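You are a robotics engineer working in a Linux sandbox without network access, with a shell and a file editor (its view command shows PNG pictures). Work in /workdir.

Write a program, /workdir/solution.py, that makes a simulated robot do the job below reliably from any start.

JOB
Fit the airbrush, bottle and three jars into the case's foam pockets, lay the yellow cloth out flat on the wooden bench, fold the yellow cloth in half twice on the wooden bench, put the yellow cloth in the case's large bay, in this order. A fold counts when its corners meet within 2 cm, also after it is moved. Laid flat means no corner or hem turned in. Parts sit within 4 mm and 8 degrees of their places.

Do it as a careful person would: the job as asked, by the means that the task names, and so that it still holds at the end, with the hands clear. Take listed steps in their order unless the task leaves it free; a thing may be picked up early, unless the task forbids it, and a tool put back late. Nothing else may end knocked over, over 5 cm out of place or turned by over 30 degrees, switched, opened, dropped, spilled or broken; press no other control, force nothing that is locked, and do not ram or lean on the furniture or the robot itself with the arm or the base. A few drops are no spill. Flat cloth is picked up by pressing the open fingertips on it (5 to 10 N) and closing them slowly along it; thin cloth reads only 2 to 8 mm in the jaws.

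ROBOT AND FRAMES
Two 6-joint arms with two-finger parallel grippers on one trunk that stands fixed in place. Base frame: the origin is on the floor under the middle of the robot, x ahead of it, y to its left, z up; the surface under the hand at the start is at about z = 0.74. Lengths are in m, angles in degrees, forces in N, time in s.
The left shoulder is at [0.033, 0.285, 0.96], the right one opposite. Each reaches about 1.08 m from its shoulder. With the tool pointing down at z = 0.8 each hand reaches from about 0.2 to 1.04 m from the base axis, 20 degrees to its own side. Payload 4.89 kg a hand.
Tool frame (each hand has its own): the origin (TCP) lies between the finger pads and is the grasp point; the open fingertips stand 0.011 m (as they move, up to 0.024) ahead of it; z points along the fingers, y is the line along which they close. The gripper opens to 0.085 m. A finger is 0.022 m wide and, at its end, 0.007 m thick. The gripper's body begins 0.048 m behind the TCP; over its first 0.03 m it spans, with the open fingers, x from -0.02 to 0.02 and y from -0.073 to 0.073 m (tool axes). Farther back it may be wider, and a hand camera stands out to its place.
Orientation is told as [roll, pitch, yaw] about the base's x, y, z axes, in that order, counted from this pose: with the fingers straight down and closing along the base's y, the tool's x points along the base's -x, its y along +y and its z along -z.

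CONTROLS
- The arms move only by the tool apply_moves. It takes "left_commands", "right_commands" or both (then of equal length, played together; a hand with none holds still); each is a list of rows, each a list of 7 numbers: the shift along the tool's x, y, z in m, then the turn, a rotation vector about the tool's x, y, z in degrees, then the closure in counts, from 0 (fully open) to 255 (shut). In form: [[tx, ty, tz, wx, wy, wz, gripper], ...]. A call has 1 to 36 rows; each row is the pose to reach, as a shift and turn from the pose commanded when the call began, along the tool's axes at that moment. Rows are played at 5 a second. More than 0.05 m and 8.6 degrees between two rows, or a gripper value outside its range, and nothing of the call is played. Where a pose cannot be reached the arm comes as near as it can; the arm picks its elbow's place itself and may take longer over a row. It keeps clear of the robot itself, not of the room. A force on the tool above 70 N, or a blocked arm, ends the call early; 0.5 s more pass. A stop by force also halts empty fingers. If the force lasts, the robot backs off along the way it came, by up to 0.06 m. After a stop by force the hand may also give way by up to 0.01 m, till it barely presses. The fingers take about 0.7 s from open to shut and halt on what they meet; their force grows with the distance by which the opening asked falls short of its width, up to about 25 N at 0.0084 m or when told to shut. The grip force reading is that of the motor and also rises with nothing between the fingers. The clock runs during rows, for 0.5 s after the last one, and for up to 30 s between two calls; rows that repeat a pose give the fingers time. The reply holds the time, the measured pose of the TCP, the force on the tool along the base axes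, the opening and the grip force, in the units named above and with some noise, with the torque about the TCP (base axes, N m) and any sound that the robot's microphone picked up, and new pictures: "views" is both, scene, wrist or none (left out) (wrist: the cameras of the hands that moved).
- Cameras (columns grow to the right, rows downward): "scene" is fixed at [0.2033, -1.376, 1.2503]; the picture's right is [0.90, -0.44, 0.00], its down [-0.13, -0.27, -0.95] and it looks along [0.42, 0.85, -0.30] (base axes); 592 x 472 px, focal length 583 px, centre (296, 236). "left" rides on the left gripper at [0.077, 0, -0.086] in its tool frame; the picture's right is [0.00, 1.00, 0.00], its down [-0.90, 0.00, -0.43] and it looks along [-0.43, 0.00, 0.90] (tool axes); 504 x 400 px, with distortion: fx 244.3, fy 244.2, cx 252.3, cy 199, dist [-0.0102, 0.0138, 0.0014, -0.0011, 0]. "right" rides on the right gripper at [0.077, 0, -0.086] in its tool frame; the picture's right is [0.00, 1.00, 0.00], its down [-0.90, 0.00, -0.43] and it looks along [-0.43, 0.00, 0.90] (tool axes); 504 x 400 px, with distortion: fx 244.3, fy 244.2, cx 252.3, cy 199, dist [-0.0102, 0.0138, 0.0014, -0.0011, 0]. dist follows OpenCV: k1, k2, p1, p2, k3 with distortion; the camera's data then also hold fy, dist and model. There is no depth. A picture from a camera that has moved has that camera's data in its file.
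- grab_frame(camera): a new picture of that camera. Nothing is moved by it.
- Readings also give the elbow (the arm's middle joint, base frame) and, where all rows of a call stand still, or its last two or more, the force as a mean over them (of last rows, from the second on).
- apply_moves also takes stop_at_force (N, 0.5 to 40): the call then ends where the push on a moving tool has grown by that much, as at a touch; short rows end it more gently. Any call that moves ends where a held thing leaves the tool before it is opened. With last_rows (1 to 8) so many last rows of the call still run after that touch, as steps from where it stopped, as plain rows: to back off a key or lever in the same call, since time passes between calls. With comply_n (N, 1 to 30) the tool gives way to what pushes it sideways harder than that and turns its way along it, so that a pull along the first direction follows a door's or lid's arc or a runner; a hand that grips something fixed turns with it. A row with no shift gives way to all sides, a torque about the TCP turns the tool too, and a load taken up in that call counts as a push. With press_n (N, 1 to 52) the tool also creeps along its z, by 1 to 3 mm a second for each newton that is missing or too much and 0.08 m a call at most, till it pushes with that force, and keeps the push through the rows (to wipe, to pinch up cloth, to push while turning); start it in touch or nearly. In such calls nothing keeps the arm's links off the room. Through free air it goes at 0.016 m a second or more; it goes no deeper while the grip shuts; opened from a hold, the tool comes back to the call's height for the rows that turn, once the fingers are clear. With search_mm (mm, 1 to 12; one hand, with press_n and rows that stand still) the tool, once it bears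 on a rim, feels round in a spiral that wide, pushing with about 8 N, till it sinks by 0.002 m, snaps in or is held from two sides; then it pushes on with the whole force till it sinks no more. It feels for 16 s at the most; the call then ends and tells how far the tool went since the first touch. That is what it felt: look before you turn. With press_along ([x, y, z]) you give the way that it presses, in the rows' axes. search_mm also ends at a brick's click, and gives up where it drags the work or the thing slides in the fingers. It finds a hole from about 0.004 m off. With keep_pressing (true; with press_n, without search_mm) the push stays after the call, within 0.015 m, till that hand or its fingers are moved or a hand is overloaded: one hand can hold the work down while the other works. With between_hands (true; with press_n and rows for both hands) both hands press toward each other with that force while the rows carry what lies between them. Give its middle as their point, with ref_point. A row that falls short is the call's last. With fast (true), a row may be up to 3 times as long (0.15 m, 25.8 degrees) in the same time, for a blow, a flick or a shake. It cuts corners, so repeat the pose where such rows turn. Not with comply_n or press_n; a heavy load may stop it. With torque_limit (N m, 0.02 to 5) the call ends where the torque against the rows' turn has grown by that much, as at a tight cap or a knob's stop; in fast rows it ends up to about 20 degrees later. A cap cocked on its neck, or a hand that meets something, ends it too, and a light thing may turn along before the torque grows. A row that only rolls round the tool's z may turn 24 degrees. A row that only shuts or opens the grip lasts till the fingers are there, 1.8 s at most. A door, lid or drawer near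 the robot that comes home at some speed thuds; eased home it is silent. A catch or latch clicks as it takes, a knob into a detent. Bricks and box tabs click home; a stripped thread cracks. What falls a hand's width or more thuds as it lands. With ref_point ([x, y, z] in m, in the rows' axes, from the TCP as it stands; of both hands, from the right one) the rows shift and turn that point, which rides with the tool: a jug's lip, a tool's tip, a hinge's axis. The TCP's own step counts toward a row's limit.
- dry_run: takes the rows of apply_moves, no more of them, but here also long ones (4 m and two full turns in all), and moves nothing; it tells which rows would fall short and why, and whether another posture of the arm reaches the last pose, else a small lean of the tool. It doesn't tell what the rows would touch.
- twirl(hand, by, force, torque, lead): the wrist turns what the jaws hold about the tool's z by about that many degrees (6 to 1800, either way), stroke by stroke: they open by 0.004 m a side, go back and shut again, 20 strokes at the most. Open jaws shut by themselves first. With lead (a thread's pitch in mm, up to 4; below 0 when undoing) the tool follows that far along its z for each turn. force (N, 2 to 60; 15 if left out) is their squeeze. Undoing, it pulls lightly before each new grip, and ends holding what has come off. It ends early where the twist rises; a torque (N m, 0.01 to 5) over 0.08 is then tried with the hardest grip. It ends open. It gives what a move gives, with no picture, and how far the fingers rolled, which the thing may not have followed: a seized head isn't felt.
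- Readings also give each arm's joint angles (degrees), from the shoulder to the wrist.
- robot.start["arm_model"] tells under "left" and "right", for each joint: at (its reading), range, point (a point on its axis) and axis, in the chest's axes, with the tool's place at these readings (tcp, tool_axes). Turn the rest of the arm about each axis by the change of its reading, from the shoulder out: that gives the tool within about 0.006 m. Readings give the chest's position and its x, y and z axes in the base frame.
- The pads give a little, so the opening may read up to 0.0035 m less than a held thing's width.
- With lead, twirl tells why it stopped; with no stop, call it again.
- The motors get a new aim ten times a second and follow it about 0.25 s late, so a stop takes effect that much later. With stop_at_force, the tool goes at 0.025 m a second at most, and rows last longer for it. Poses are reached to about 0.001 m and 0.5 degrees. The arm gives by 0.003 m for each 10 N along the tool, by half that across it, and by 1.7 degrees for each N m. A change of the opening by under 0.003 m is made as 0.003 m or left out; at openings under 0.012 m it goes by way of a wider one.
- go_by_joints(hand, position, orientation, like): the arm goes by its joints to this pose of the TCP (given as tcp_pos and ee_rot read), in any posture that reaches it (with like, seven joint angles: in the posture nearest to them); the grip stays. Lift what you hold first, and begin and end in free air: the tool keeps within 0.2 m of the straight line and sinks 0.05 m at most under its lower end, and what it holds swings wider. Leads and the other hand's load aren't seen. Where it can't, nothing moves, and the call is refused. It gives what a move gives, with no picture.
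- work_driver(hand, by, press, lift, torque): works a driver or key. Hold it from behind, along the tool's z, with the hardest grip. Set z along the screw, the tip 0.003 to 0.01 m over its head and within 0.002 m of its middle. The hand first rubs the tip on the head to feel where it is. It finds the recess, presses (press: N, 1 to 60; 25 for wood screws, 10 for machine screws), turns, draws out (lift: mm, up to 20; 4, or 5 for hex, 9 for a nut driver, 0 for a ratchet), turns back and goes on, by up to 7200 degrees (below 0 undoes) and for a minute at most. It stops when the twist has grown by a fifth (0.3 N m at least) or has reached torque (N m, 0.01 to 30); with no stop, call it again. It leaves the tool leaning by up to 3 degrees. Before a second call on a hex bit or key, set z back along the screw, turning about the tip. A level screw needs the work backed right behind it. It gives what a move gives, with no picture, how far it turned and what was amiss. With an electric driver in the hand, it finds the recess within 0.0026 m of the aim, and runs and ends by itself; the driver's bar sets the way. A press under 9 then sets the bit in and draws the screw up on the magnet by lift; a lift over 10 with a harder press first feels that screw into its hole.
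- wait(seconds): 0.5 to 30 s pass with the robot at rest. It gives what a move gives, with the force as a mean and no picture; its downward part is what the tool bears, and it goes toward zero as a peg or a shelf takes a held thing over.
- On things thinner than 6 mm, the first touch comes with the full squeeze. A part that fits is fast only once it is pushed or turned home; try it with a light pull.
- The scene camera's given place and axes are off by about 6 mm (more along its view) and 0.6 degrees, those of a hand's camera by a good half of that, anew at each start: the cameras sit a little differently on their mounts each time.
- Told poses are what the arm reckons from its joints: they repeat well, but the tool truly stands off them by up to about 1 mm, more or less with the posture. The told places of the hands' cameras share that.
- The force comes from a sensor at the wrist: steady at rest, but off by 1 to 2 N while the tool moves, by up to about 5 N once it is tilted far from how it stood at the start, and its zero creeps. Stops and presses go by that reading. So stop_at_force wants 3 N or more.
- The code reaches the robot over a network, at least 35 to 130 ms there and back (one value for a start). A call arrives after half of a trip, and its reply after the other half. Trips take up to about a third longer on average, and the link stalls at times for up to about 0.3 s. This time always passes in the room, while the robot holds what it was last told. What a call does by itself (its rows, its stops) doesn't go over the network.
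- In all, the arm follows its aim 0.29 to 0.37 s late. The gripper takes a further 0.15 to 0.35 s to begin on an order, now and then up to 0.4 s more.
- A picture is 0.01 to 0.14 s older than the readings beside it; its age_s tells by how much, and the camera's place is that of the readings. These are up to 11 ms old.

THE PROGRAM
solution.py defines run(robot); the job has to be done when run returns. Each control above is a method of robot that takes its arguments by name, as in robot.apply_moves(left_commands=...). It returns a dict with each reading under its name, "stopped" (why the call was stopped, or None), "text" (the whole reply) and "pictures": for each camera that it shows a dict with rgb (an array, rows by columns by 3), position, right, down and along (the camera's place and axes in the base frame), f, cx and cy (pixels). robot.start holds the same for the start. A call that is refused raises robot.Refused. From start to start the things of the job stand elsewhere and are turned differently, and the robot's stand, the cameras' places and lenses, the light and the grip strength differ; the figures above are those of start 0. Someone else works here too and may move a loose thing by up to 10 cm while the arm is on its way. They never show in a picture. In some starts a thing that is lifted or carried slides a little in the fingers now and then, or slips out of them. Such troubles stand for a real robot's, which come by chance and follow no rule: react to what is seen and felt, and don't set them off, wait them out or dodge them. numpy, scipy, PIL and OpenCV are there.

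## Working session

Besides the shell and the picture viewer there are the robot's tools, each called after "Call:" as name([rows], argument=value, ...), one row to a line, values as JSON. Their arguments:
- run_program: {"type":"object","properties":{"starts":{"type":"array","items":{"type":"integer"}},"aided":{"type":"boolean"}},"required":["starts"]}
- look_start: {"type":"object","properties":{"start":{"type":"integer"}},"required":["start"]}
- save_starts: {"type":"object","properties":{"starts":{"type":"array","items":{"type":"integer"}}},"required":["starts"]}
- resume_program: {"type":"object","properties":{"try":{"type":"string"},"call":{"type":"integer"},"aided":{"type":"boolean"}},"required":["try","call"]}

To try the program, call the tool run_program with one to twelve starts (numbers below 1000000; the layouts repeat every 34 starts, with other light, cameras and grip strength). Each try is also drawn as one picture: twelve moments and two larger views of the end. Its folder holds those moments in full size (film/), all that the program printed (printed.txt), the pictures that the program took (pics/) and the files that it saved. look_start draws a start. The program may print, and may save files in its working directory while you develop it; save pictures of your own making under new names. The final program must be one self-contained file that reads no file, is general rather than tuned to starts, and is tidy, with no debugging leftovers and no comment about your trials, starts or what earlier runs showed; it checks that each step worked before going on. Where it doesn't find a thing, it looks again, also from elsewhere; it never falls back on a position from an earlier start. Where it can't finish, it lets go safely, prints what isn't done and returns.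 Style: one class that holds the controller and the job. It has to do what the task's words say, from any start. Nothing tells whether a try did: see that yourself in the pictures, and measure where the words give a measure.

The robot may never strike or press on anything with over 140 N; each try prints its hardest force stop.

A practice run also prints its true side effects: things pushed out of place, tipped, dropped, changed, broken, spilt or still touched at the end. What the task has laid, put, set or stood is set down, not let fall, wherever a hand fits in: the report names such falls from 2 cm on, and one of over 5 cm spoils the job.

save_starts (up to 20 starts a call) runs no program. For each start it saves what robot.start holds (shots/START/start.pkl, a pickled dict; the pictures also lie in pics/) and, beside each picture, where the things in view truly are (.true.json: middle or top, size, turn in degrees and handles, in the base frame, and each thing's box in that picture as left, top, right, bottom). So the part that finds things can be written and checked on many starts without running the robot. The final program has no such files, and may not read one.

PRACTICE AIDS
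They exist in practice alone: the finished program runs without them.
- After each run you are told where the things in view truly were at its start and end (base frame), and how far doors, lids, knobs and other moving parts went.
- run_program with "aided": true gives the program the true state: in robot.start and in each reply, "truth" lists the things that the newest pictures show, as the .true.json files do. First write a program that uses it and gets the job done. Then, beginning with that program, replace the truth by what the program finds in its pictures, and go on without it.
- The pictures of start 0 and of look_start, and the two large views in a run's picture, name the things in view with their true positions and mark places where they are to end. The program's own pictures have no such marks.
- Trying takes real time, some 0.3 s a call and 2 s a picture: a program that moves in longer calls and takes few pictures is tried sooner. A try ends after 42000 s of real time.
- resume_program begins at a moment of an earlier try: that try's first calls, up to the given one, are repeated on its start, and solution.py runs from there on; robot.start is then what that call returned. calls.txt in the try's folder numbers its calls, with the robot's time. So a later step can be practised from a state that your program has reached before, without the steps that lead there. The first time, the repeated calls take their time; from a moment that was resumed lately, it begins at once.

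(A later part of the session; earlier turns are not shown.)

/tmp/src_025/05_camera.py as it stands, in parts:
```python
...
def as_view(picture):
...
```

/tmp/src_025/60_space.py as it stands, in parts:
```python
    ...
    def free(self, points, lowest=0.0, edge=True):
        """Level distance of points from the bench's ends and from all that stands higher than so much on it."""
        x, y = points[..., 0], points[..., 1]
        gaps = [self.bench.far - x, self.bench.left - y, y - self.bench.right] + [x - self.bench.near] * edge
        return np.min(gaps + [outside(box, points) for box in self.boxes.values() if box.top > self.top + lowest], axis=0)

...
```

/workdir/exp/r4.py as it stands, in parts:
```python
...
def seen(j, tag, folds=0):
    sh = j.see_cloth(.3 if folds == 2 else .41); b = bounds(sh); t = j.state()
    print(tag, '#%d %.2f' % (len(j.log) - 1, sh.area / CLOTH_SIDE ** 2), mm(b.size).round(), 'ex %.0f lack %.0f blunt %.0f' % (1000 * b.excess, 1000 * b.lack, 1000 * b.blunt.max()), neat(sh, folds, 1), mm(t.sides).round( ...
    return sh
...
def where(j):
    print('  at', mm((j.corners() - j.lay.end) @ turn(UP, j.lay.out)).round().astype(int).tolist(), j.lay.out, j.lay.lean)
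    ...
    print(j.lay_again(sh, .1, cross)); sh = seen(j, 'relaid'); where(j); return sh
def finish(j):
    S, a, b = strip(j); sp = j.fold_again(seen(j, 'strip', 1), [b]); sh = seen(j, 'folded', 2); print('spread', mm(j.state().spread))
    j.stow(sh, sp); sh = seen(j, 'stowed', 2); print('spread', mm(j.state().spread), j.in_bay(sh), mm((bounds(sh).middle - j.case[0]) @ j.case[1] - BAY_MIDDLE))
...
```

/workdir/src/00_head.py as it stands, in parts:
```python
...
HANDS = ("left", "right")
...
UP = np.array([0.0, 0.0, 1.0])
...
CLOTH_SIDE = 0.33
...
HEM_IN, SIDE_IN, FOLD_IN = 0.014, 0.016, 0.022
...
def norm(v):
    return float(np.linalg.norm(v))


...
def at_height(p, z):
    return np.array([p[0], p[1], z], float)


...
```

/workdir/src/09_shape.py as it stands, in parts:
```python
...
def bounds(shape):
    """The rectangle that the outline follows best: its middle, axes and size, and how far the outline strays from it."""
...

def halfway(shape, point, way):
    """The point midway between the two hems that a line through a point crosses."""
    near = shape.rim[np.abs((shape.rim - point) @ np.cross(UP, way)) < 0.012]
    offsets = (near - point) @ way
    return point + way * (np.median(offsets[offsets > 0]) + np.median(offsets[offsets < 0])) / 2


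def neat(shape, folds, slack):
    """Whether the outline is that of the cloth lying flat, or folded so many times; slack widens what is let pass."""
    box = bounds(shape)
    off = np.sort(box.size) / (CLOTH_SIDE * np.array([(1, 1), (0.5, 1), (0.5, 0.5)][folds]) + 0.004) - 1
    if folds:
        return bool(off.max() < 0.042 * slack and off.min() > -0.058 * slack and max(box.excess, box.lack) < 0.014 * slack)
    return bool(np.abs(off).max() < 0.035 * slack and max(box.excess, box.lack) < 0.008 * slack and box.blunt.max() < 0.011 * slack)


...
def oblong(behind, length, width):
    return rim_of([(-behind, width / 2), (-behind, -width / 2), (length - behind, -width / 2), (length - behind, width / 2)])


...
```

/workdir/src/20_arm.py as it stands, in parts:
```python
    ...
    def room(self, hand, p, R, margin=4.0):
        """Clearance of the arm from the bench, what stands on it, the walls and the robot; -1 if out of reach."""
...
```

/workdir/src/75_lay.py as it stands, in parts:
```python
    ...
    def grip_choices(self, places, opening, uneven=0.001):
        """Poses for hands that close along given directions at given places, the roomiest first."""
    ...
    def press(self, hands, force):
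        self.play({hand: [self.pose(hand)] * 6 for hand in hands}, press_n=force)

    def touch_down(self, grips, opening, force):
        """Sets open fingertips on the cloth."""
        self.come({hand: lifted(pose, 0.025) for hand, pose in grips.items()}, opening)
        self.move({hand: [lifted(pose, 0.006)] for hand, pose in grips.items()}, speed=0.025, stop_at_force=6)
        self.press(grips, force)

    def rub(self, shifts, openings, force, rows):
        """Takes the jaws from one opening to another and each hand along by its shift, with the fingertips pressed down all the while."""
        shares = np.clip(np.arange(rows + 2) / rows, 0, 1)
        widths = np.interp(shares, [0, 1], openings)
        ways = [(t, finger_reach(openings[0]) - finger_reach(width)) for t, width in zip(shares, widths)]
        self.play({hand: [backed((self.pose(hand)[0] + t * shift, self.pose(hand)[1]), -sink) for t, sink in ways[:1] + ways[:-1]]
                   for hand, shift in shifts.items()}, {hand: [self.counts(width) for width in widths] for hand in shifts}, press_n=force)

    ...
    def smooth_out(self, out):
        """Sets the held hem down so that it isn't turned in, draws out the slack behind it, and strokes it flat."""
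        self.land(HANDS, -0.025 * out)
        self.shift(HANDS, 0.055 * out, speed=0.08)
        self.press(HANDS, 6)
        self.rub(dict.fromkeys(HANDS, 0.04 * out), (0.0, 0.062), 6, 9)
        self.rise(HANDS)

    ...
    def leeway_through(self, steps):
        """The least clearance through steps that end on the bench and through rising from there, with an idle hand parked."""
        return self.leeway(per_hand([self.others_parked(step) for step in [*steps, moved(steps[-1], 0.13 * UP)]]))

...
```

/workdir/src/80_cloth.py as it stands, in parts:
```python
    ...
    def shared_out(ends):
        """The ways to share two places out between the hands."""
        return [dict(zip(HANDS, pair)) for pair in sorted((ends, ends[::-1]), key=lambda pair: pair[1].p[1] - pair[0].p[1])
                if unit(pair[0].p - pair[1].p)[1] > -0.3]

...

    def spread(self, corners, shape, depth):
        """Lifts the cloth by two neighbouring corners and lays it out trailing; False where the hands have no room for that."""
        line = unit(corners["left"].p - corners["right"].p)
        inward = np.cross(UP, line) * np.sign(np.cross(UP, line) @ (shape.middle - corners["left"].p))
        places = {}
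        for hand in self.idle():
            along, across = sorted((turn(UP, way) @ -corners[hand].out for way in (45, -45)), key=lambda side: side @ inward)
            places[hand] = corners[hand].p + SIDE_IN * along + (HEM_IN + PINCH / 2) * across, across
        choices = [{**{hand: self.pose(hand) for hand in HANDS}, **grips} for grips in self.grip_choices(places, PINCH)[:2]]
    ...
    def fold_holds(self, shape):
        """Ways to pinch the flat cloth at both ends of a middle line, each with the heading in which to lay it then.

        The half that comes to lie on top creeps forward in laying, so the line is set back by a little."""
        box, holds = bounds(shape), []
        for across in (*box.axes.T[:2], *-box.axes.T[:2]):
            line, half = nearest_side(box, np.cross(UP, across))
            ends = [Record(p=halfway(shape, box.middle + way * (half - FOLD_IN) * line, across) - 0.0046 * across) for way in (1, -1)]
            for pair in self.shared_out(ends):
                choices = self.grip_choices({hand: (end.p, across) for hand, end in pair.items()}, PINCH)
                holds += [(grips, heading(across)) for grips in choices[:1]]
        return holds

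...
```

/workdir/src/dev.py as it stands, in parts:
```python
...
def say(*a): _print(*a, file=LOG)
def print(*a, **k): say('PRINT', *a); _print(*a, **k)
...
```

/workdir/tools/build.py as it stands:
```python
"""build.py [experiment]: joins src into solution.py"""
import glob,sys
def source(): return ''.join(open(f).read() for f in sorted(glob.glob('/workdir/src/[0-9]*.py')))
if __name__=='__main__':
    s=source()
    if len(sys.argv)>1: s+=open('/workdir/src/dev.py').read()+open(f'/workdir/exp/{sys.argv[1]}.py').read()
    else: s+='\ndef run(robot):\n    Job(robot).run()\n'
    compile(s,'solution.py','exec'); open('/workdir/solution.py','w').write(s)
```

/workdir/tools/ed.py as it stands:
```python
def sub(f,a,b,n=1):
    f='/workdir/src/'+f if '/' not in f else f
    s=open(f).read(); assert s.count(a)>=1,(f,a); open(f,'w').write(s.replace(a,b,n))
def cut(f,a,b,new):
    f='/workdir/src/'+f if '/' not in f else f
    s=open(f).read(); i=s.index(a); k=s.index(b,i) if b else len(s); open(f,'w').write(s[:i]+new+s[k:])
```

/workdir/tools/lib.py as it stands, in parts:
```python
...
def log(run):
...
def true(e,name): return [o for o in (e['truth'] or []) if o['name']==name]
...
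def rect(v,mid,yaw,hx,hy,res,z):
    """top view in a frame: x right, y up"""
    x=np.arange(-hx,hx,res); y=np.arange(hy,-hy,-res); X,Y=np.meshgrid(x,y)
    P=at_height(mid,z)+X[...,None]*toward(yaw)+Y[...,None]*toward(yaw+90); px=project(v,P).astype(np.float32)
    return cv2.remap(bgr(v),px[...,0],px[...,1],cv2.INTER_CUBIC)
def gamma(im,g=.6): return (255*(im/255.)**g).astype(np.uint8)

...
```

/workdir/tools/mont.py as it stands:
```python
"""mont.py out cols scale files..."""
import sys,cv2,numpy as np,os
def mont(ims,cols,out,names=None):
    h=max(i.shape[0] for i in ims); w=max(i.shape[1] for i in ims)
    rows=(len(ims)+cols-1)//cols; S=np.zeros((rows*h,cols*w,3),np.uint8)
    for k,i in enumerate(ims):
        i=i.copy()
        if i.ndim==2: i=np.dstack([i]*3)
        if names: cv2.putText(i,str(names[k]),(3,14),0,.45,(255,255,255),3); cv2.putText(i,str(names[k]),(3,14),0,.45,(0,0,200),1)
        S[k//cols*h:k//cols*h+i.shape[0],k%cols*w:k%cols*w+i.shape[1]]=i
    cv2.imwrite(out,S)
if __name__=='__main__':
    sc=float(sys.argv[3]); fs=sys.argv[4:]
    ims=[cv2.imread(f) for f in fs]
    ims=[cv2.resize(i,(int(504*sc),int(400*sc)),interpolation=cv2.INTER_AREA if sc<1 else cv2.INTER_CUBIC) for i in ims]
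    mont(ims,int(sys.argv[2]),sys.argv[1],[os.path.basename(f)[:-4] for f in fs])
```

Call:
resume_program(try="025_start41", call=435, aided=true)

```text
start 41: the program ran to its end; ended at 927 s after 57 calls; force stops 0; side effects: none; picture: runs/040_start41/film.png
truly, at the start (base frame, m): airbrush case middle [0.685, -0.194, 0.755], turned 175.0 degrees; airbrush middle [0.579, 0.435, 0.755], turned -90.0 degrees; mixing jar middle [0.686, 0.524, 0.771], turned -161.0 degrees; mixing jar middle [0.524, 0.287, 0.756], turned 0.0 degrees; mixing jar middle [0.659, 0.375, 0.771], turned -23.0 degrees; cleaner bottle middle [0.834, 0.342, 0.76], turned 84.0 degrees; yellow cloth middle [0.641, 0.171, 0.768], its own corners [[0.631, 0.152, 0.741], [0.712, 0.068, 0.746], [0.605, 0.219, 0.756], [0.607, 0.294, 0.741]], 19% lying open; wooden bench top [0.845, 0.095, 0.74], turned -90.0 degrees; case's large bay top [0.679, -0.26, 0.744], turned 175.0 degrees; airbrush board middle [0.645, 0.435, 0.744], turned -90.0 degrees
truly, at the end (base frame, m): airbrush case middle [0.685, -0.194, 0.755], turned 175.0 degrees; airbrush middle [0.702, -0.065, 0.759], turned 175.0 degrees; mixing jar middle [0.667, -0.127, 0.775], turned -1.0 degrees; mixing jar middle [0.779, -0.136, 0.775], turned -2.0 degrees; mixing jar middle [0.723, -0.132, 0.775], turned 139.0 degrees; cleaner bottle middle [0.608, -0.118, 0.794], turned -26.0 degrees; yellow cloth middle [0.684, -0.264, 0.749], its own corners [[0.595, -0.323, 0.752], [0.592, -0.329, 0.747], [0.593, -0.332, 0.746], [0.604, -0.329, 0.745]], 26% lying open; wooden bench top [0.845, 0.095, 0.74], turned -90.0 degrees; case's large bay top [0.679, -0.26, 0.744], turned 175.0 degrees; airbrush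 board middle [0.645, 0.475, 0.744], turned -90.0 degrees
finish(j)
strip #1 0.53 [338. 170.] ex 4 lack 2 blunt 3 True [  7. 332.   6. 331.] [332. 332.] free 26
folded #4 0.26 [168. 170.] ex 4 lack 3 blunt 3 True [ 9.  6.  6. 15.] [15.  7.] free 30
spread 15.3
stowed #9 0.26 [167. 172.] ex 5 lack 4 blunt 5 True [ 8.  3. 11. 13.] [11. 12.] free -119
spread 12.9 True [ -11.1    4.2 -744. ]
real 325
```

Call:
resume_program(try="025_start41", call=435, aided=true)

```text
start 41: the program ran to its end; ended at 992 s after 78 calls; force stops 0; side effects: none; picture: runs/041_start41/film.png
truly, at the start (base frame, m): airbrush case middle [0.685, -0.194, 0.755], turned 175.0 degrees; airbrush middle [0.579, 0.435, 0.755], turned -90.0 degrees; mixing jar middle [0.686, 0.524, 0.771], turned -161.0 degrees; mixing jar middle [0.524, 0.287, 0.756], turned 0.0 degrees; mixing jar middle [0.659, 0.375, 0.771], turned -23.0 degrees; cleaner bottle middle [0.834, 0.342, 0.76], turned 84.0 degrees; yellow cloth middle [0.641, 0.171, 0.768], its own corners [[0.631, 0.152, 0.741], [0.712, 0.068, 0.746], [0.605, 0.219, 0.756], [0.607, 0.294, 0.741]], 19% lying open; wooden bench top [0.845, 0.095, 0.74], turned -90.0 degrees; case's large bay top [0.679, -0.26, 0.744], turned 175.0 degrees; airbrush board middle [0.645, 0.435, 0.744], turned -90.0 degrees
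truly, at the end (base frame, m): airbrush case middle [0.685, -0.194, 0.755], turned 175.0 degrees; airbrush middle [0.702, -0.065, 0.759], turned 175.0 degrees; mixing jar middle [0.667, -0.127, 0.775], turned -1.0 degrees; mixing jar middle [0.779, -0.136, 0.775], turned -2.0 degrees; mixing jar middle [0.723, -0.132, 0.775], turned 139.0 degrees; cleaner bottle middle [0.608, -0.118, 0.794], turned -26.0 degrees; yellow cloth middle [0.628, 0.155, 0.744], its own corners [[0.823, 0.276, 0.744], [0.526, 0.338, 0.741], [0.447, 0.027, 0.741], [0.742, -0.026, 0.764]], 87% lying open; wooden bench top [0.845, 0.095, 0.74], turned -90.0 degrees; case's large bay top [0.679, -0.26, 0.744], turned 175.0 degrees
relay(j, relay(j, unfold(j)))
strip #1 0.53 [338. 170.] ex 4 lack 2 blunt 3 False [  7. 332.   6. 331.] [332. 332.] free 26
True
unfolded #5 0.98 [336. 318.] ex 4 lack 8 blunt 11 False [308. 334. 322. 329.] [462. 452.] free 5
  at [[-215, -181, 9], [92, -168, 1], [90, 166, 1], [-232, 148, 6]] 170 22
True
relaid #9 0.84 [335. 273.] ex 5 lack 10 blunt 13 False [253. 338. 279. 330.] [429. 425.] free 21
  at [[114, 171, 3], [-140, 178, 1], [-160, -159, 1], [118, -159, 13]] 0 0
True
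relaid #13 0.89 [336. 294.] ex 12 lack 16 blunt 15 False [303. 321. 301. 313.] [451. 424.] free -9
  at [[-212, -153, 4], [91, -162, 1], [115, 158, 1], [-185, 159, 24]] 170 22
real 698
```

```bash
cd /workdir; rm -f v/a.png; cat tools/t_all.py; grep "  look" runs/041_start41/dev.txt | cut -c1-50 | tr '\n' ';'; N=4 SC=.9 timeout 100 python3 tools/t_all.py 041 'dragged|landed|see_cloth|pinched'
```

```text
"""t_all.py RUNDIR [regex] : whole pictures of a resumed try, cropped round the cloth corners if C=1"""
exec(open('/workdir/tools/lib.py').read()); import re
N=int(os.environ.get('N',4)); S=float(os.environ.get('SC',.8)); ims=[]
for run in sys.argv[1].split(','):
  for i,e in enumerate(log(run if '_' in run else run+'_start41')):
    if len(sys.argv)>2 and not re.search(sys.argv[2],e['tag']): continue
    im=corners_on(e,2) if true(e,'yellow cloth') else bgr(as_view(e['pic']),2)
    if os.environ.get('C') and true(e,'yellow cloth'):
        h=int(os.environ['C']); C=np.array(true(e,'yellow cloth')[0]['own_corners']); q=2*project(as_view(e['pic']),C[C[:,0].argsort()][[0 if e['tag']!='scooped' else 3]])[0]
        x,y=int(np.clip(q[0]-h*1.26,0,im.shape[1]-2.52*h)),int(np.clip(q[1]-h,0,im.shape[0]-2*h)); im=im[y:y+2*h,x:x+int(2.52*h)]
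    im=np.ascontiguousarray(cv2.resize(im,(int(504*S),int(400*S)),interpolation=cv2.INTER_AREA)); cv2.putText(im,f'{run[:3]}:{i} {e["tag"][:14]} {e["cam"][0]}',(2,12),0,.45,(0,0,255),1); ims.append(im)
ims+=[np.zeros_like(ims[0])]*(-len(ims)%N)
cv2.imwrite('/workdir/v/a.png',np.vstack([np.hstack(ims[k:k+N]) for k in range(0,len(ims),N)]))
  look 0 left start call 2;  look 1 left see_cloth see_cloth call 5;  look 2 right pinched call 13;  look 3 left dragged call 19;  look 4 left landed call 22;  look 5 left see_cloth see_cloth call 29;  look 6 right pinched call 37;  look 7 left dragged call 43;  look 8 left landed call 46;  look 9 left see_cloth see_cloth call 53;  look 10 right pinched call 61;  look 11 left dragged call 67;  look 12 left landed call 70;  look 13 left see_cloth see_cloth call 78;
```

View /workdir/v/a.png

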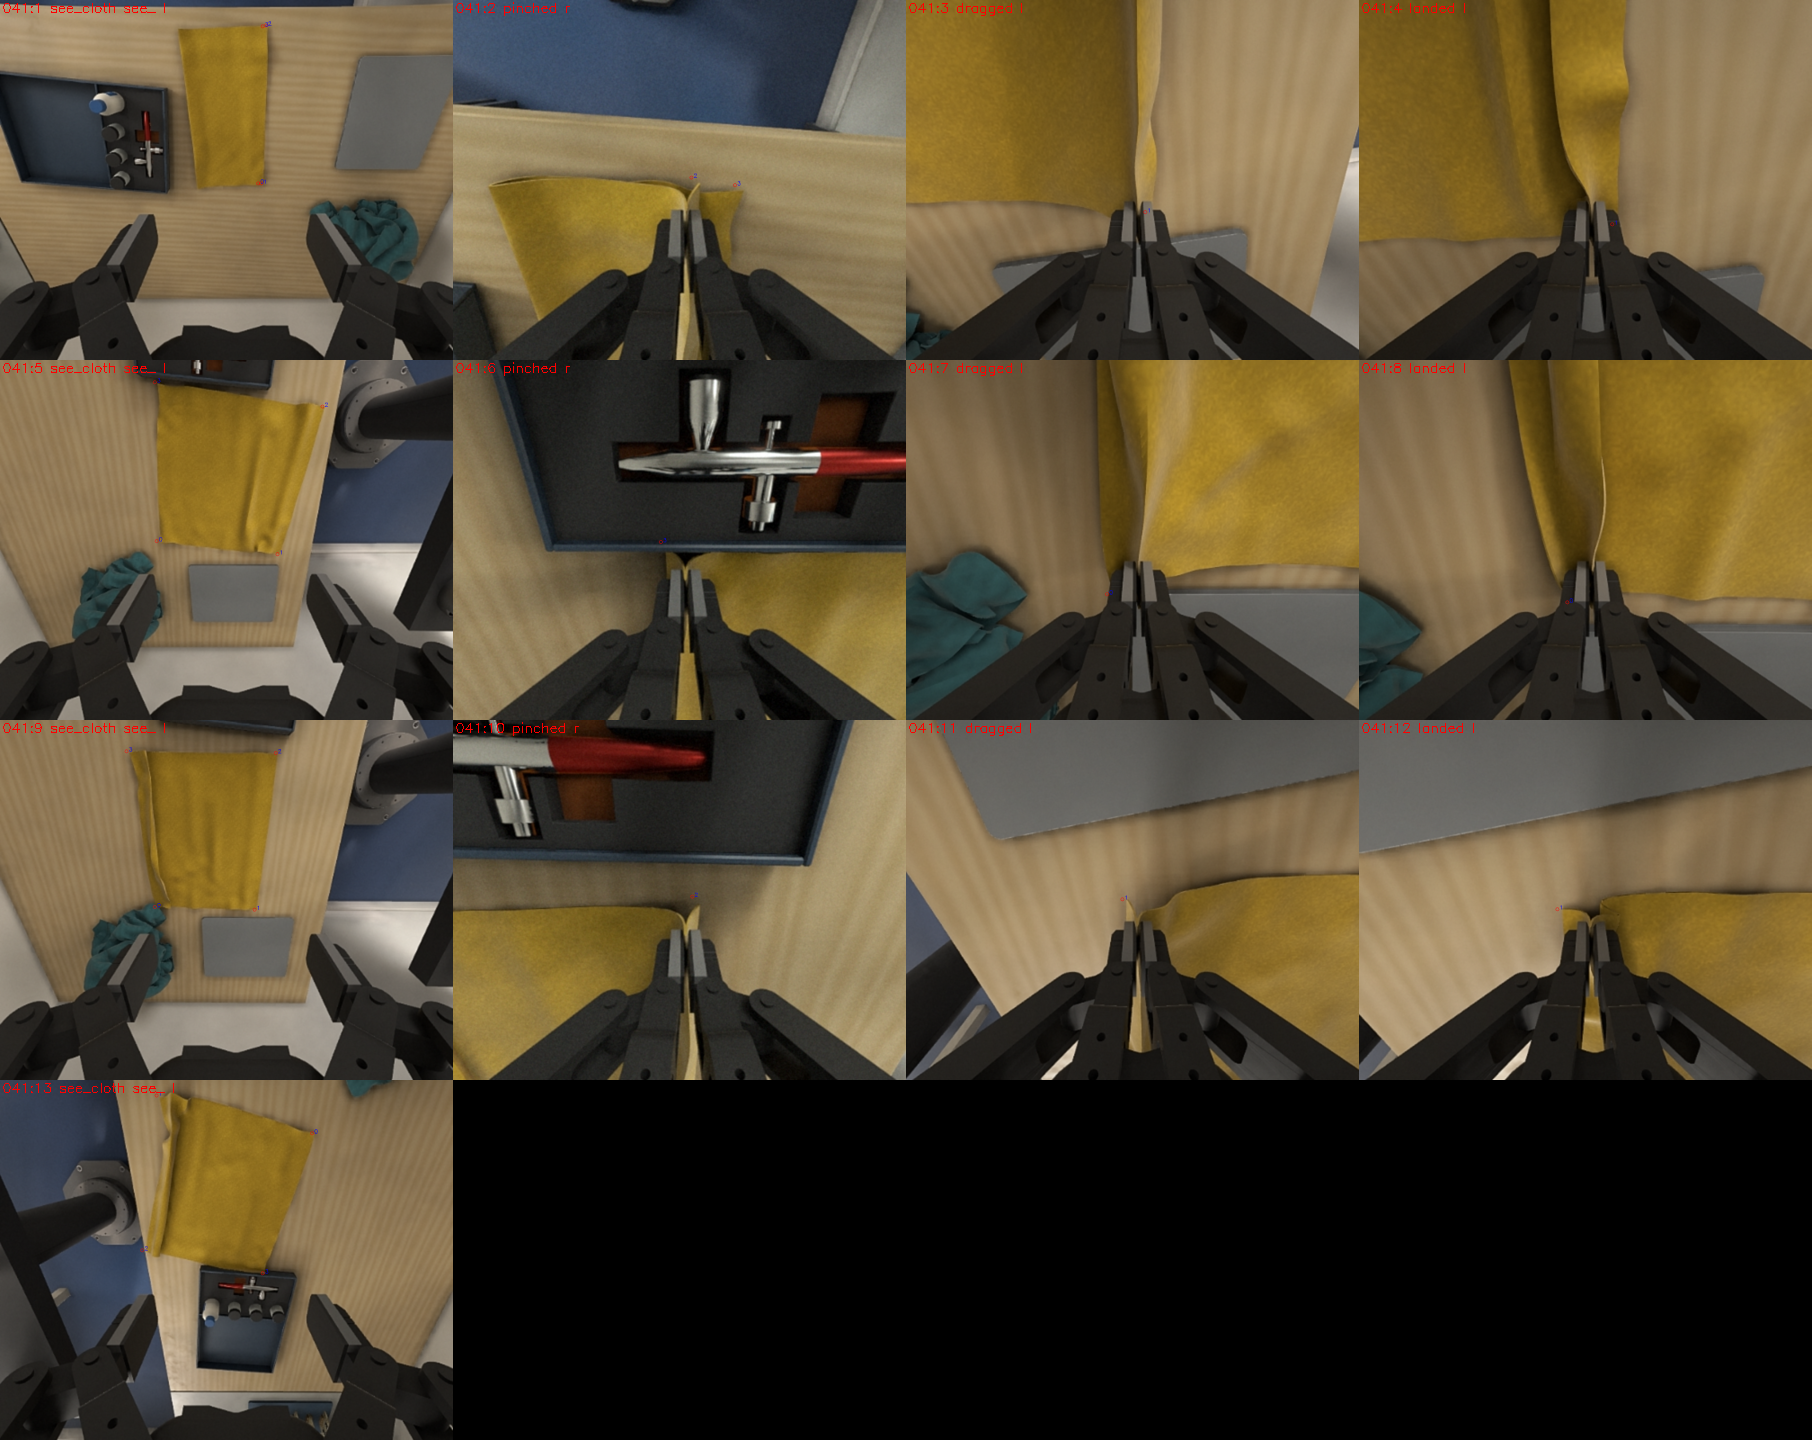

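```bash
cd /workdir; grep -E "smooth_out|land |PINCH|rub pinch|DRAG" runs/041_start41/dev.txt | sed 's/  */ /g; s/lee.*//' | cut -c1-290
```

```text
 [10 848/85] l [0.7968, 0.1664, 0.7673] [0.0, -0.4, 0.5] w=0.0048 F=[-0.1, 0.7, 7.4] T=[-0.15, 0.03, -0.01] | r [0.4951, 0.1524, 0.7674] [0.2, -0.1, 4.3] w=0.0056 F=[0.4, 0.8, 8.0] T=[-0.03, -0.05, 0.0] rub pinch 
PINCH spread True [('l', [796.0, 166.0], 91), ('r', [494.0, 151.0], 94)] l c1 [-10. 9. 40.] w=2.4 | r c2 [18. 8. 39.] w=2.4
DRAG drag ['left', 'right'] end [0.5875 0.1625] out 170 swing 77 lean 22 gap -0.010
 [20 867/189] l [0.6375, 0.3074, 0.7695] [0.2, 0.0, 79.8] w=0.0024 F=[-0.3, 0.3, 1.9] | r [0.5866, 0.0096, 0.7701] [0.2, 0.0, 79.7] w=0.0024 F=[-0.5, 0.4, 4.3] move land 
 [24 872/220] l [0.5837, 0.3169, 0.7671] [0.1, -0.2, 79.8] w=0.0024 F=[-0.4, 1.3, 4.7] T=[-0.22, 0.0, 0.01] | r [0.5321, 0.0194, 0.767] [0.0, 0.2, 79.8] w=0.0024 F=[-0.6, 0.0, 5.3] T=[-0.07, -0.02, 0.0] press smooth_out 
 [25 875/233] l [0.5453, 0.3238, 0.76] [-0.6, 0.1, 79.7] w=0.0631 F=[2.4, 1.8, 9.5] T=[-0.35, -0.39, -0.02] | r [0.493, 0.026, 0.7605] [-0.5, -0.2, 79.7] w=0.0629 F=[1.4, -0.2, 5.5] T=[0.01, -0.24, 0.03] rub smooth_out 
 [34 900/297] l [0.7891, 0.2983, 0.7663] [-0.2, 0.2, 84.3] w=0.0048 F=[-0.9, 1.3, 9.0] T=[-0.18, 0.12, -0.03] | r [0.7538, -0.0036, 0.7663] [-0.6, -0.1, 84.8] w=0.0064 F=[0.5, 0.0, 8.8] T=[-0.07, -0.15, 0.01] rub pinch 
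PINCH spread True [('l', [789.0, 299.0], 174), ('r', [753.0, -4.0], 175)] l c0 [-14. -15. 24.] w=2.4 | r c3 [ 14. -11. 39.] w=2.4
DRAG drag ['left', 'right'] end [0.7625 0.175 ] out 0 swing 7 lean 0 gap 0.021
 [44 917/380] l [0.7362, 0.3289, 0.7687] [0.2, -0.2, 90.0] w=0.0024 F=[0.9, 0.9, 1.8] | r [0.7376, 0.0242, 0.7699] [0.0, 0.0, 90.2] w=0.0024 F=[0.2, 0.3, 2.3] move land 
 [48 922/409] l [0.7914, 0.329, 0.7685] [0.1, -0.3, 90.0] w=0.0024 F=[-1.3, 1.5, 5.8] T=[-0.23, -0.07, -0.05] | r [0.7922, 0.0243, 0.7687] [0.0, -0.1, 90.2] w=0.0024 F=[-2.0, -0.6, 6.3] T=[0.05, -0.07, 0.01] press smooth_out 
 [49 927/438] l [0.8313, 0.3294, 0.7609] [0.1, -0.1, 90.2] w=0.0629 F=[0.8, 2.4, 4.5] T=[-0.24, -0.02, 0.0] | r [0.8328, 0.0244, 0.7609] [-0.3, 0.0, 90.3] w=0.0629 F=[-1.1, 0.5, 5.3] T=[-0.03, -0.1, 0.02] rub smooth_out 
 [58 954/531] l [0.6617, 0.3358, 0.7662] [0.5, 0.0, -90.3] w=0.0048 F=[-1.4, 1.8, 9.1] T=[-0.25, 0.13, -0.03] | r [0.642, 0.0326, 0.7661] [-0.4, -0.4, 86.0] w=0.0024 F=[-2.3, -0.6, 8.0] T=[-0.04, -0.03, 0.01] rub pinch 
PINCH spread True [('l', [661.0, 336.0], 0), ('r', [642.0, 32.0], 176)] l c1 [16. -8. 41.] w=2.4 | r c2 [19. 8. 38.] w=2.4
DRAG drag ['left', 'right'] end [0.5875 0.1625] out 170 swing -7 lean 22 gap -0.010
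 [68 972/624] l [0.6381, 0.3051, 0.7692] [-0.1, -0.1, -100.1] w=0.0024 F=[1.4, 1.0, 0.8] | r [0.5868, 0.0108, 0.7693] [0.0, 0.0, 80.0] w=0.0024 F=[-0.6, 1.1, 1.8] move land 
 [72 977/650] l [0.5845, 0.3141, 0.7672] [0.0, 0.0, -100.2] w=0.0024 F=[0.0, 1.7, 6.7] T=[-0.23, -0.01, -0.02] | r [0.533, 0.0213, 0.7675] [-0.1, 0.0, 80.0] w=0.0024 F=[-0.6, -0.6, 7.2] T=[-0.03, 0.05, 0.02] press smooth_out 
 [73 984/688] l [0.5457, 0.3206, 0.7609] [0.6, -0.1, -99.7] w=0.0629 F=[2.3, 1.2, 5.9] T=[-0.24, -0.14, -0.05] | r [0.4953, 0.0283, 0.7599] [-0.7, -0.1, 79.8] w=0.0629 F=[2.3, -0.4, 11.2] T=[-0.06, -0.23, 0.01] rub smooth_out 
```

```bash
cd /workdir; rm -f v/a.png; cat > /tmp/z.py <<'E'
exec(open('/workdir/tools/lib.py').read())
L=log('041_start41'); ims=[]
for k,out in ((5,170),(9,0),(13,170)):
    e=L[k]; C=np.array(true(e,'yellow cloth')[0]['own_corners']); ims.append(gamma(rect(as_view(e['pic']),C.mean(0),out,.2,.2,.0007,.742),1.2))
cv2.imwrite('v/a.png',np.hstack(ims))
E
timeout 60 python3 /tmp/z.py
```

```text
(no output)
```

View /workdir/v/a.png

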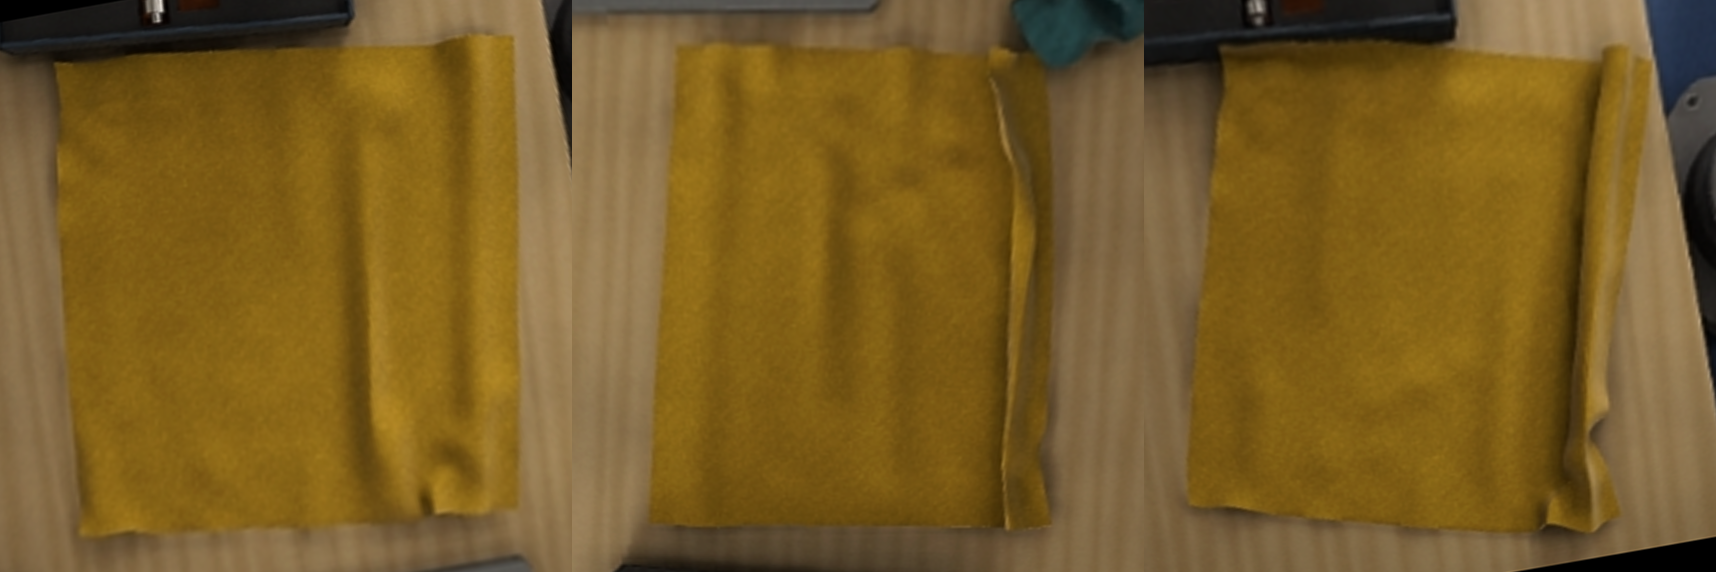

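```bash
cd /workdir; cat > /tmp/e4.py <<'E'
exec(open('/workdir/tools/ed.py').read())
cut('09_shape.py', "def halfway(", "def neat(", '''def crossings(shape, point, way):
    """Where a line through a point crosses the outline, ahead and behind."""
    near = shape.rim[np.abs((shape.rim - point) @ np.cross(UP, way)) < 0.012]
    offsets = (near - point) @ way
    return point + np.outer([np.median(np.append(offsets[side * offsets > 0], 0)) for side in (1, -1)], way)


''')
sub('80_cloth.py', "halfway(shape, box.middle + way * (half - FOLD_IN) * line, across) -", "crossings(shape, box.middle + way * (half - FOLD_IN) * line, across).mean(axis=0) -")
sub('80_cloth.py', "    def spread(self, corners", '''    def draw_flat(self, shape, aside=0.125):
        """Sets a fingertip on each of two facing hems, where the cloth is shortest, and draws them apart; False where there is no room."""
        box, found = bounds(shape), []
        for way, offset, share in itertools.product(box.axes.T[:2], (0, aside, -aside), np.linspace(0, 1, 5)):
            ends = crossings(shape, box.middle + offset * np.cross(UP, way), way)
            lack = CLOTH_SIDE + 0.004 - norm(ends[0] - ends[1])
            places, shifts = ends + np.outer([-0.006, 0.006], way), np.outer([share, share - 1], way) * (lack + 0.022)
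            middle = box.middle + (share - 0.5) * lack * way
            gap = self.free(middle + oblong(CLOTH_SIDE / 2, CLOTH_SIDE, CLOTH_SIDE) @ box.axes.T).min()
            if 0.005 < lack < 0.1 and self.free(np.vstack([places, places + shifts])).min() > 0.012:
                merit = lack - 0.1 * abs(offset) + 0.5 * min(gap, 0.015) - 0.004 * abs(share - 0.5)
                found.append((merit, way, middle, [Record(p=p, shift=shift) for p, shift in zip(places, shifts)]))
        for _, way, middle, ends in sorted(found, key=lambda entry: -entry[0]):
            for pair in self.shared_out(ends):
                for grips in self.grip_choices({hand: (end.p, way) for hand, end in pair.items()}, 0.0):
                    if self.leeway_through([{hand: (p + pair[hand].shift, R) for hand, (p, R) in grips.items()}]) > 0.004:
                        self.touch_down(grips, 0.0, 6)
                        self.rub({hand: end.shift for hand, end in pair.items()}, (0.0, 0.0), 6, 9)
                        self.cloth_at = at_height(middle, self.top)
                        return True
        return False

    def spread(self, corners''')
sub('75_lay.py', '''        self.press(HANDS, 6)
        self.rub(dict.fromkeys(HANDS, 0.04 * out), (0.0, 0.062), 6, 9)''', '''        self.press(HANDS, 13)
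        self.rub(dict.fromkeys(HANDS, 0.031 * out), (0.0, 0.062), 13, 9)''')
s=open('exp/r4.py').read()
s=s.replace("def finish(j):", '''def flat(j, sh, n=2, **k):
    for _ in range(n):
        if neat(sh, 0, 1) and bounds(sh).size.min() > .328: break
        if not j.draw_flat(sh, **k): print('no draw'); break
        say('DRAWN'); sh = seen(j, 'drawn'); where(j)
    return sh
def finish(j):''')
open('exp/r4.py','w').write(s)
E
python3 /tmp/e4.py; python3 tools/names.py | tail -3; printf 'sh = flat(j, unfold(j)); sh = flat(j, relay(j, sh)); sh = flat(j, relay(j, sh))\n' > exp/queue.txt; python3 tools/build.py r4
```

```text
unused unfold
unused snap
2468 lines, longest 362
```

Call:
resume_program(try="025_start41", call=435, aided=true)

```text
start 41: the program ran to its end; ended at 1087 s after 125 calls; force stops 0; side effects: none; picture: runs/042_start41/film.png
truly, at the start (base frame, m): airbrush case middle [0.685, -0.194, 0.755], turned 175.0 degrees; airbrush middle [0.579, 0.435, 0.755], turned -90.0 degrees; mixing jar middle [0.686, 0.524, 0.771], turned -161.0 degrees; mixing jar middle [0.524, 0.287, 0.756], turned 0.0 degrees; mixing jar middle [0.659, 0.375, 0.771], turned -23.0 degrees; cleaner bottle middle [0.834, 0.342, 0.76], turned 84.0 degrees; yellow cloth middle [0.641, 0.171, 0.768], its own corners [[0.631, 0.152, 0.741], [0.712, 0.068, 0.746], [0.605, 0.219, 0.756], [0.607, 0.294, 0.741]], 19% lying open; wooden bench top [0.845, 0.095, 0.74], turned -90.0 degrees; case's large bay top [0.679, -0.26, 0.744], turned 175.0 degrees; airbrush board middle [0.645, 0.435, 0.744], turned -90.0 degrees
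truly, at the end (base frame, m): airbrush case middle [0.685, -0.194, 0.755], turned 175.0 degrees; airbrush middle [0.702, -0.065, 0.759], turned 175.0 degrees; mixing jar middle [0.667, -0.127, 0.775], turned -1.0 degrees; mixing jar middle [0.779, -0.136, 0.775], turned -2.0 degrees; mixing jar middle [0.723, -0.132, 0.775], turned 139.0 degrees; cleaner bottle middle [0.608, -0.118, 0.794], turned -26.0 degrees; yellow cloth middle [0.631, 0.158, 0.742], its own corners [[0.823, 0.291, 0.744], [0.499, 0.329, 0.741], [0.432, 0.033, 0.743], [0.759, -0.027, 0.744]], 93% lying open; wooden bench top [0.845, 0.095, 0.74], turned -90.0 degrees; case's large bay top [0.679, -0.26, 0.744], turned 175.0 degrees
sh = flat(j, unfold(j)); sh = flat(j, relay(j, sh)); sh = flat(j, relay(j, sh))
strip #1 0.53 [338. 170.] ex 4 lack 2 blunt 3 False [  7. 332.   6. 331.] [332. 332.] free 26
True
unfolded #5 0.98 [336. 320.] ex 5 lack 8 blunt 11 False [310. 331. 320. 330.] [460. 452.] free 7
  at [[-216, -187, 8], [92, -164, 1], [78, 166, 1], [-241, 142, 6]] 170 22
drawn #6 1.01 [331. 334.] ex 5 lack 9 blunt 11 False [319. 333. 328. 328.] [466. 459.] free 10
  at [[-225, -186, 8], [94, -166, 1], [79, 167, 1], [-248, 141, 6]] 170 22
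drawn #7 1.02 [332. 334.] ex 5 lack 6 blunt 6 True [330. 333. 328. 329.] [468. 464.] free 10
  at [[-227, -188, 7], [102, -165, 1], [79, 167, 1], [-248, 141, 6]] 170 22
True
relaid #11 0.94 [305. 334.] ex 15 lack 10 blunt 12 False [314. 337. 300. 324.] [461. 441.] free 12
  at [[114, 162, 3], [-200, 160, 1], [-200, -177, 1], [100, -162, 4]] 0 0
drawn #12 1.00 [332. 330.] ex 8 lack 7 blunt 9 True [321. 336. 325. 325.] [466. 458.] free 8
  at [[108, 162, 5], [-212, 160, 1], [-212, -176, 1], [112, -163, 4]] 0 0
True
relaid #16 0.93 [334. 302.] ex 27 lack 19 blunt 10 False [301. 318. 331. 326.] [464. 437.] free -14
  at [[-202, -168, 5], [98, -164, 1], [133, 152, 1], [-198, 158, 5]] 170 22
drawn #17 0.97 [326. 328.] ex 12 lack 27 blunt 19 False [326. 305. 336. 325.] [468. 445.] free -24
  at [[-206, -168, 5], [120, -152, 1], [136, 152, 0], [-200, 157, 1]] 170 22
drawn #18 0.96 [327. 325.] ex 11 lack 31 blunt 23 False [326. 304. 332. 324.] [468. 441.] free -22
  at [[-210, -167, 4], [116, -149, 1], [131, 154, 3], [-202, 157, 4]] 170 22
real 760
```

```bash
cd /workdir; rm -f v/a.png; cat > tools/t_flat.py <<'E'
"""t_flat.py RUN[:START] i,j,.. : top views of the cloth"""
exec(open('/workdir/tools/lib.py').read())
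ims=[]
for arg in sys.argv[1:]:
  run,ks=arg.rsplit(':',1); run=run.replace(':','_start') if ':' in run else run+'_start41'; L=log(run)
  for k in map(int,ks.split(',')):
    e=L[k]; c=true(e,'yellow cloth')[0]; im=np.ascontiguousarray(gamma(rect(as_view(e['pic']),c['centre'],0,.23,.23,float(os.environ.get('RES',.001)),.742),1.2))
    cv2.putText(im,f'{run[-2:]}:{k}',(2,14),0,.5,(0,0,255),1); ims.append(im)
N=int(os.environ.get('N',4)); ims+=[np.zeros_like(ims[0])]*(-len(ims)%N)
cv2.imwrite('/workdir/v/a.png',np.vstack([np.hstack(ims[k:k+N]) for k in range(0,len(ims),N)]))
E
timeout 60 python3 tools/t_flat.py 042:5,6,7,11,12,16,17,18;  grep -E "rub draw_flat|press touch_down" runs/042_start41/dev.txt | sed 's/  */ /g; s/lee.*//; s/\[[-0-9.]*, [-0-9.]*, [-0-9.]*\] w/w/g' | cut -c1-200 | grep "w=0.0 "
```

```text
 [34 892/224] l [0.8119, 0.1453, 0.7661] w=0.0 F=[-1.1, 1.8, 5.3] T=[-0.19, -0.02, 0.0] | r [0.5071, 0.1785, 0.766] w=0.0 F=[-1.4, -1.1, 6.9] T=[-0.08, -0.02, 0.02] press touch_down 
 [35 895/238] l [0.8286, 0.143, 0.7659] w=0.0 F=[-3.4, 1.8, 6.0] T=[-0.2, 0.22, -0.03] | r [0.4894, 0.1801, 0.766] w=0.0 F=[2.7, -0.6, 5.4] T=[-0.03, -0.15, 0.0] rub draw_flat 
 [43 911/263] l [0.8282, 0.2698, 0.766] w=0.0 F=[-1.1, 1.5, 5.9] T=[-0.18, 0.05, -0.01] | r [0.5206, 0.3013, 0.7663] w=0.0 F=[-1.1, -1.3, 6.4] T=[0.01, -0.04, 0.02] press touch_down 
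 [44 914/278] l [0.8446, 0.2679, 0.766] w=0.0 F=[-1.6, 2.4, 4.6] T=[-0.29, 0.26, -0.01] | r [0.5055, 0.3031, 0.766] w=0.0 F=[3.8, -0.2, 5.5] T=[-0.05, -0.12, 0.03] rub draw_flat 
 [77 986/476] l [0.8557, 0.17, 0.766] w=0.0 F=[-0.7, 2.3, 6.3] T=[-0.28, 0.11, -0.01] | r [0.5652, 0.168, 0.766] w=0.0 F=[-1.2, -0.4, 4.8] T=[-0.08, -0.06, 0.01] press touch_down 
 [78 988/492] l [0.8812, 0.1694, 0.766] w=0.0 F=[-3.9, 1.2, 6.4] T=[-0.18, 0.23, 0.0] | r [0.5409, 0.1678, 0.7658] w=0.0 F=[4.8, -0.1, 6.7] T=[0.01, -0.18, 0.02] rub draw_flat 
 [111 1058/706] l [0.7837, 0.1257, 0.766] w=0.0 F=[-0.5, 2.7, 6.5] T=[-0.3, 0.16, 0.01] | r [0.5109, 0.1813, 0.7667] w=0.0 F=[-1.0, -0.8, 6.4] T=[-0.09, 0.03, 0.03] press touch_down 
 [112 1061/718] l [0.8164, 0.1191, 0.7646] w=0.0 F=[-0.1, 1.2, 2.1] T=[-0.15, 0.1, -0.02] | r [0.4793, 0.1882, 0.7669] w=0.0 F=[1.5, 0.1, 5.3] T=[-0.06, -0.04, 0.01] rub draw_flat 
 [120 1077/742] l [0.7833, 0.1276, 0.7661] w=0.0 F=[-0.2, 1.1, 5.1] T=[-0.11, 0.08, -0.01] | r [0.4804, 0.1915, 0.7666] w=0.0 F=[-1.4, -0.9, 6.3] T=[-0.07, -0.1, 0.01] press touch_down 
 [121 1080/753] l [0.8165, 0.1204, 0.7644] w=0.0 F=[-0.6, 2.4, 1.9] T=[-0.26, 0.11, 0.0] | r [0.4814, 0.1917, 0.7666] w=0.0 F=[0.7, -0.2, 6.6] T=[-0.11, -0.12, 0.03] rub draw_flat 
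```

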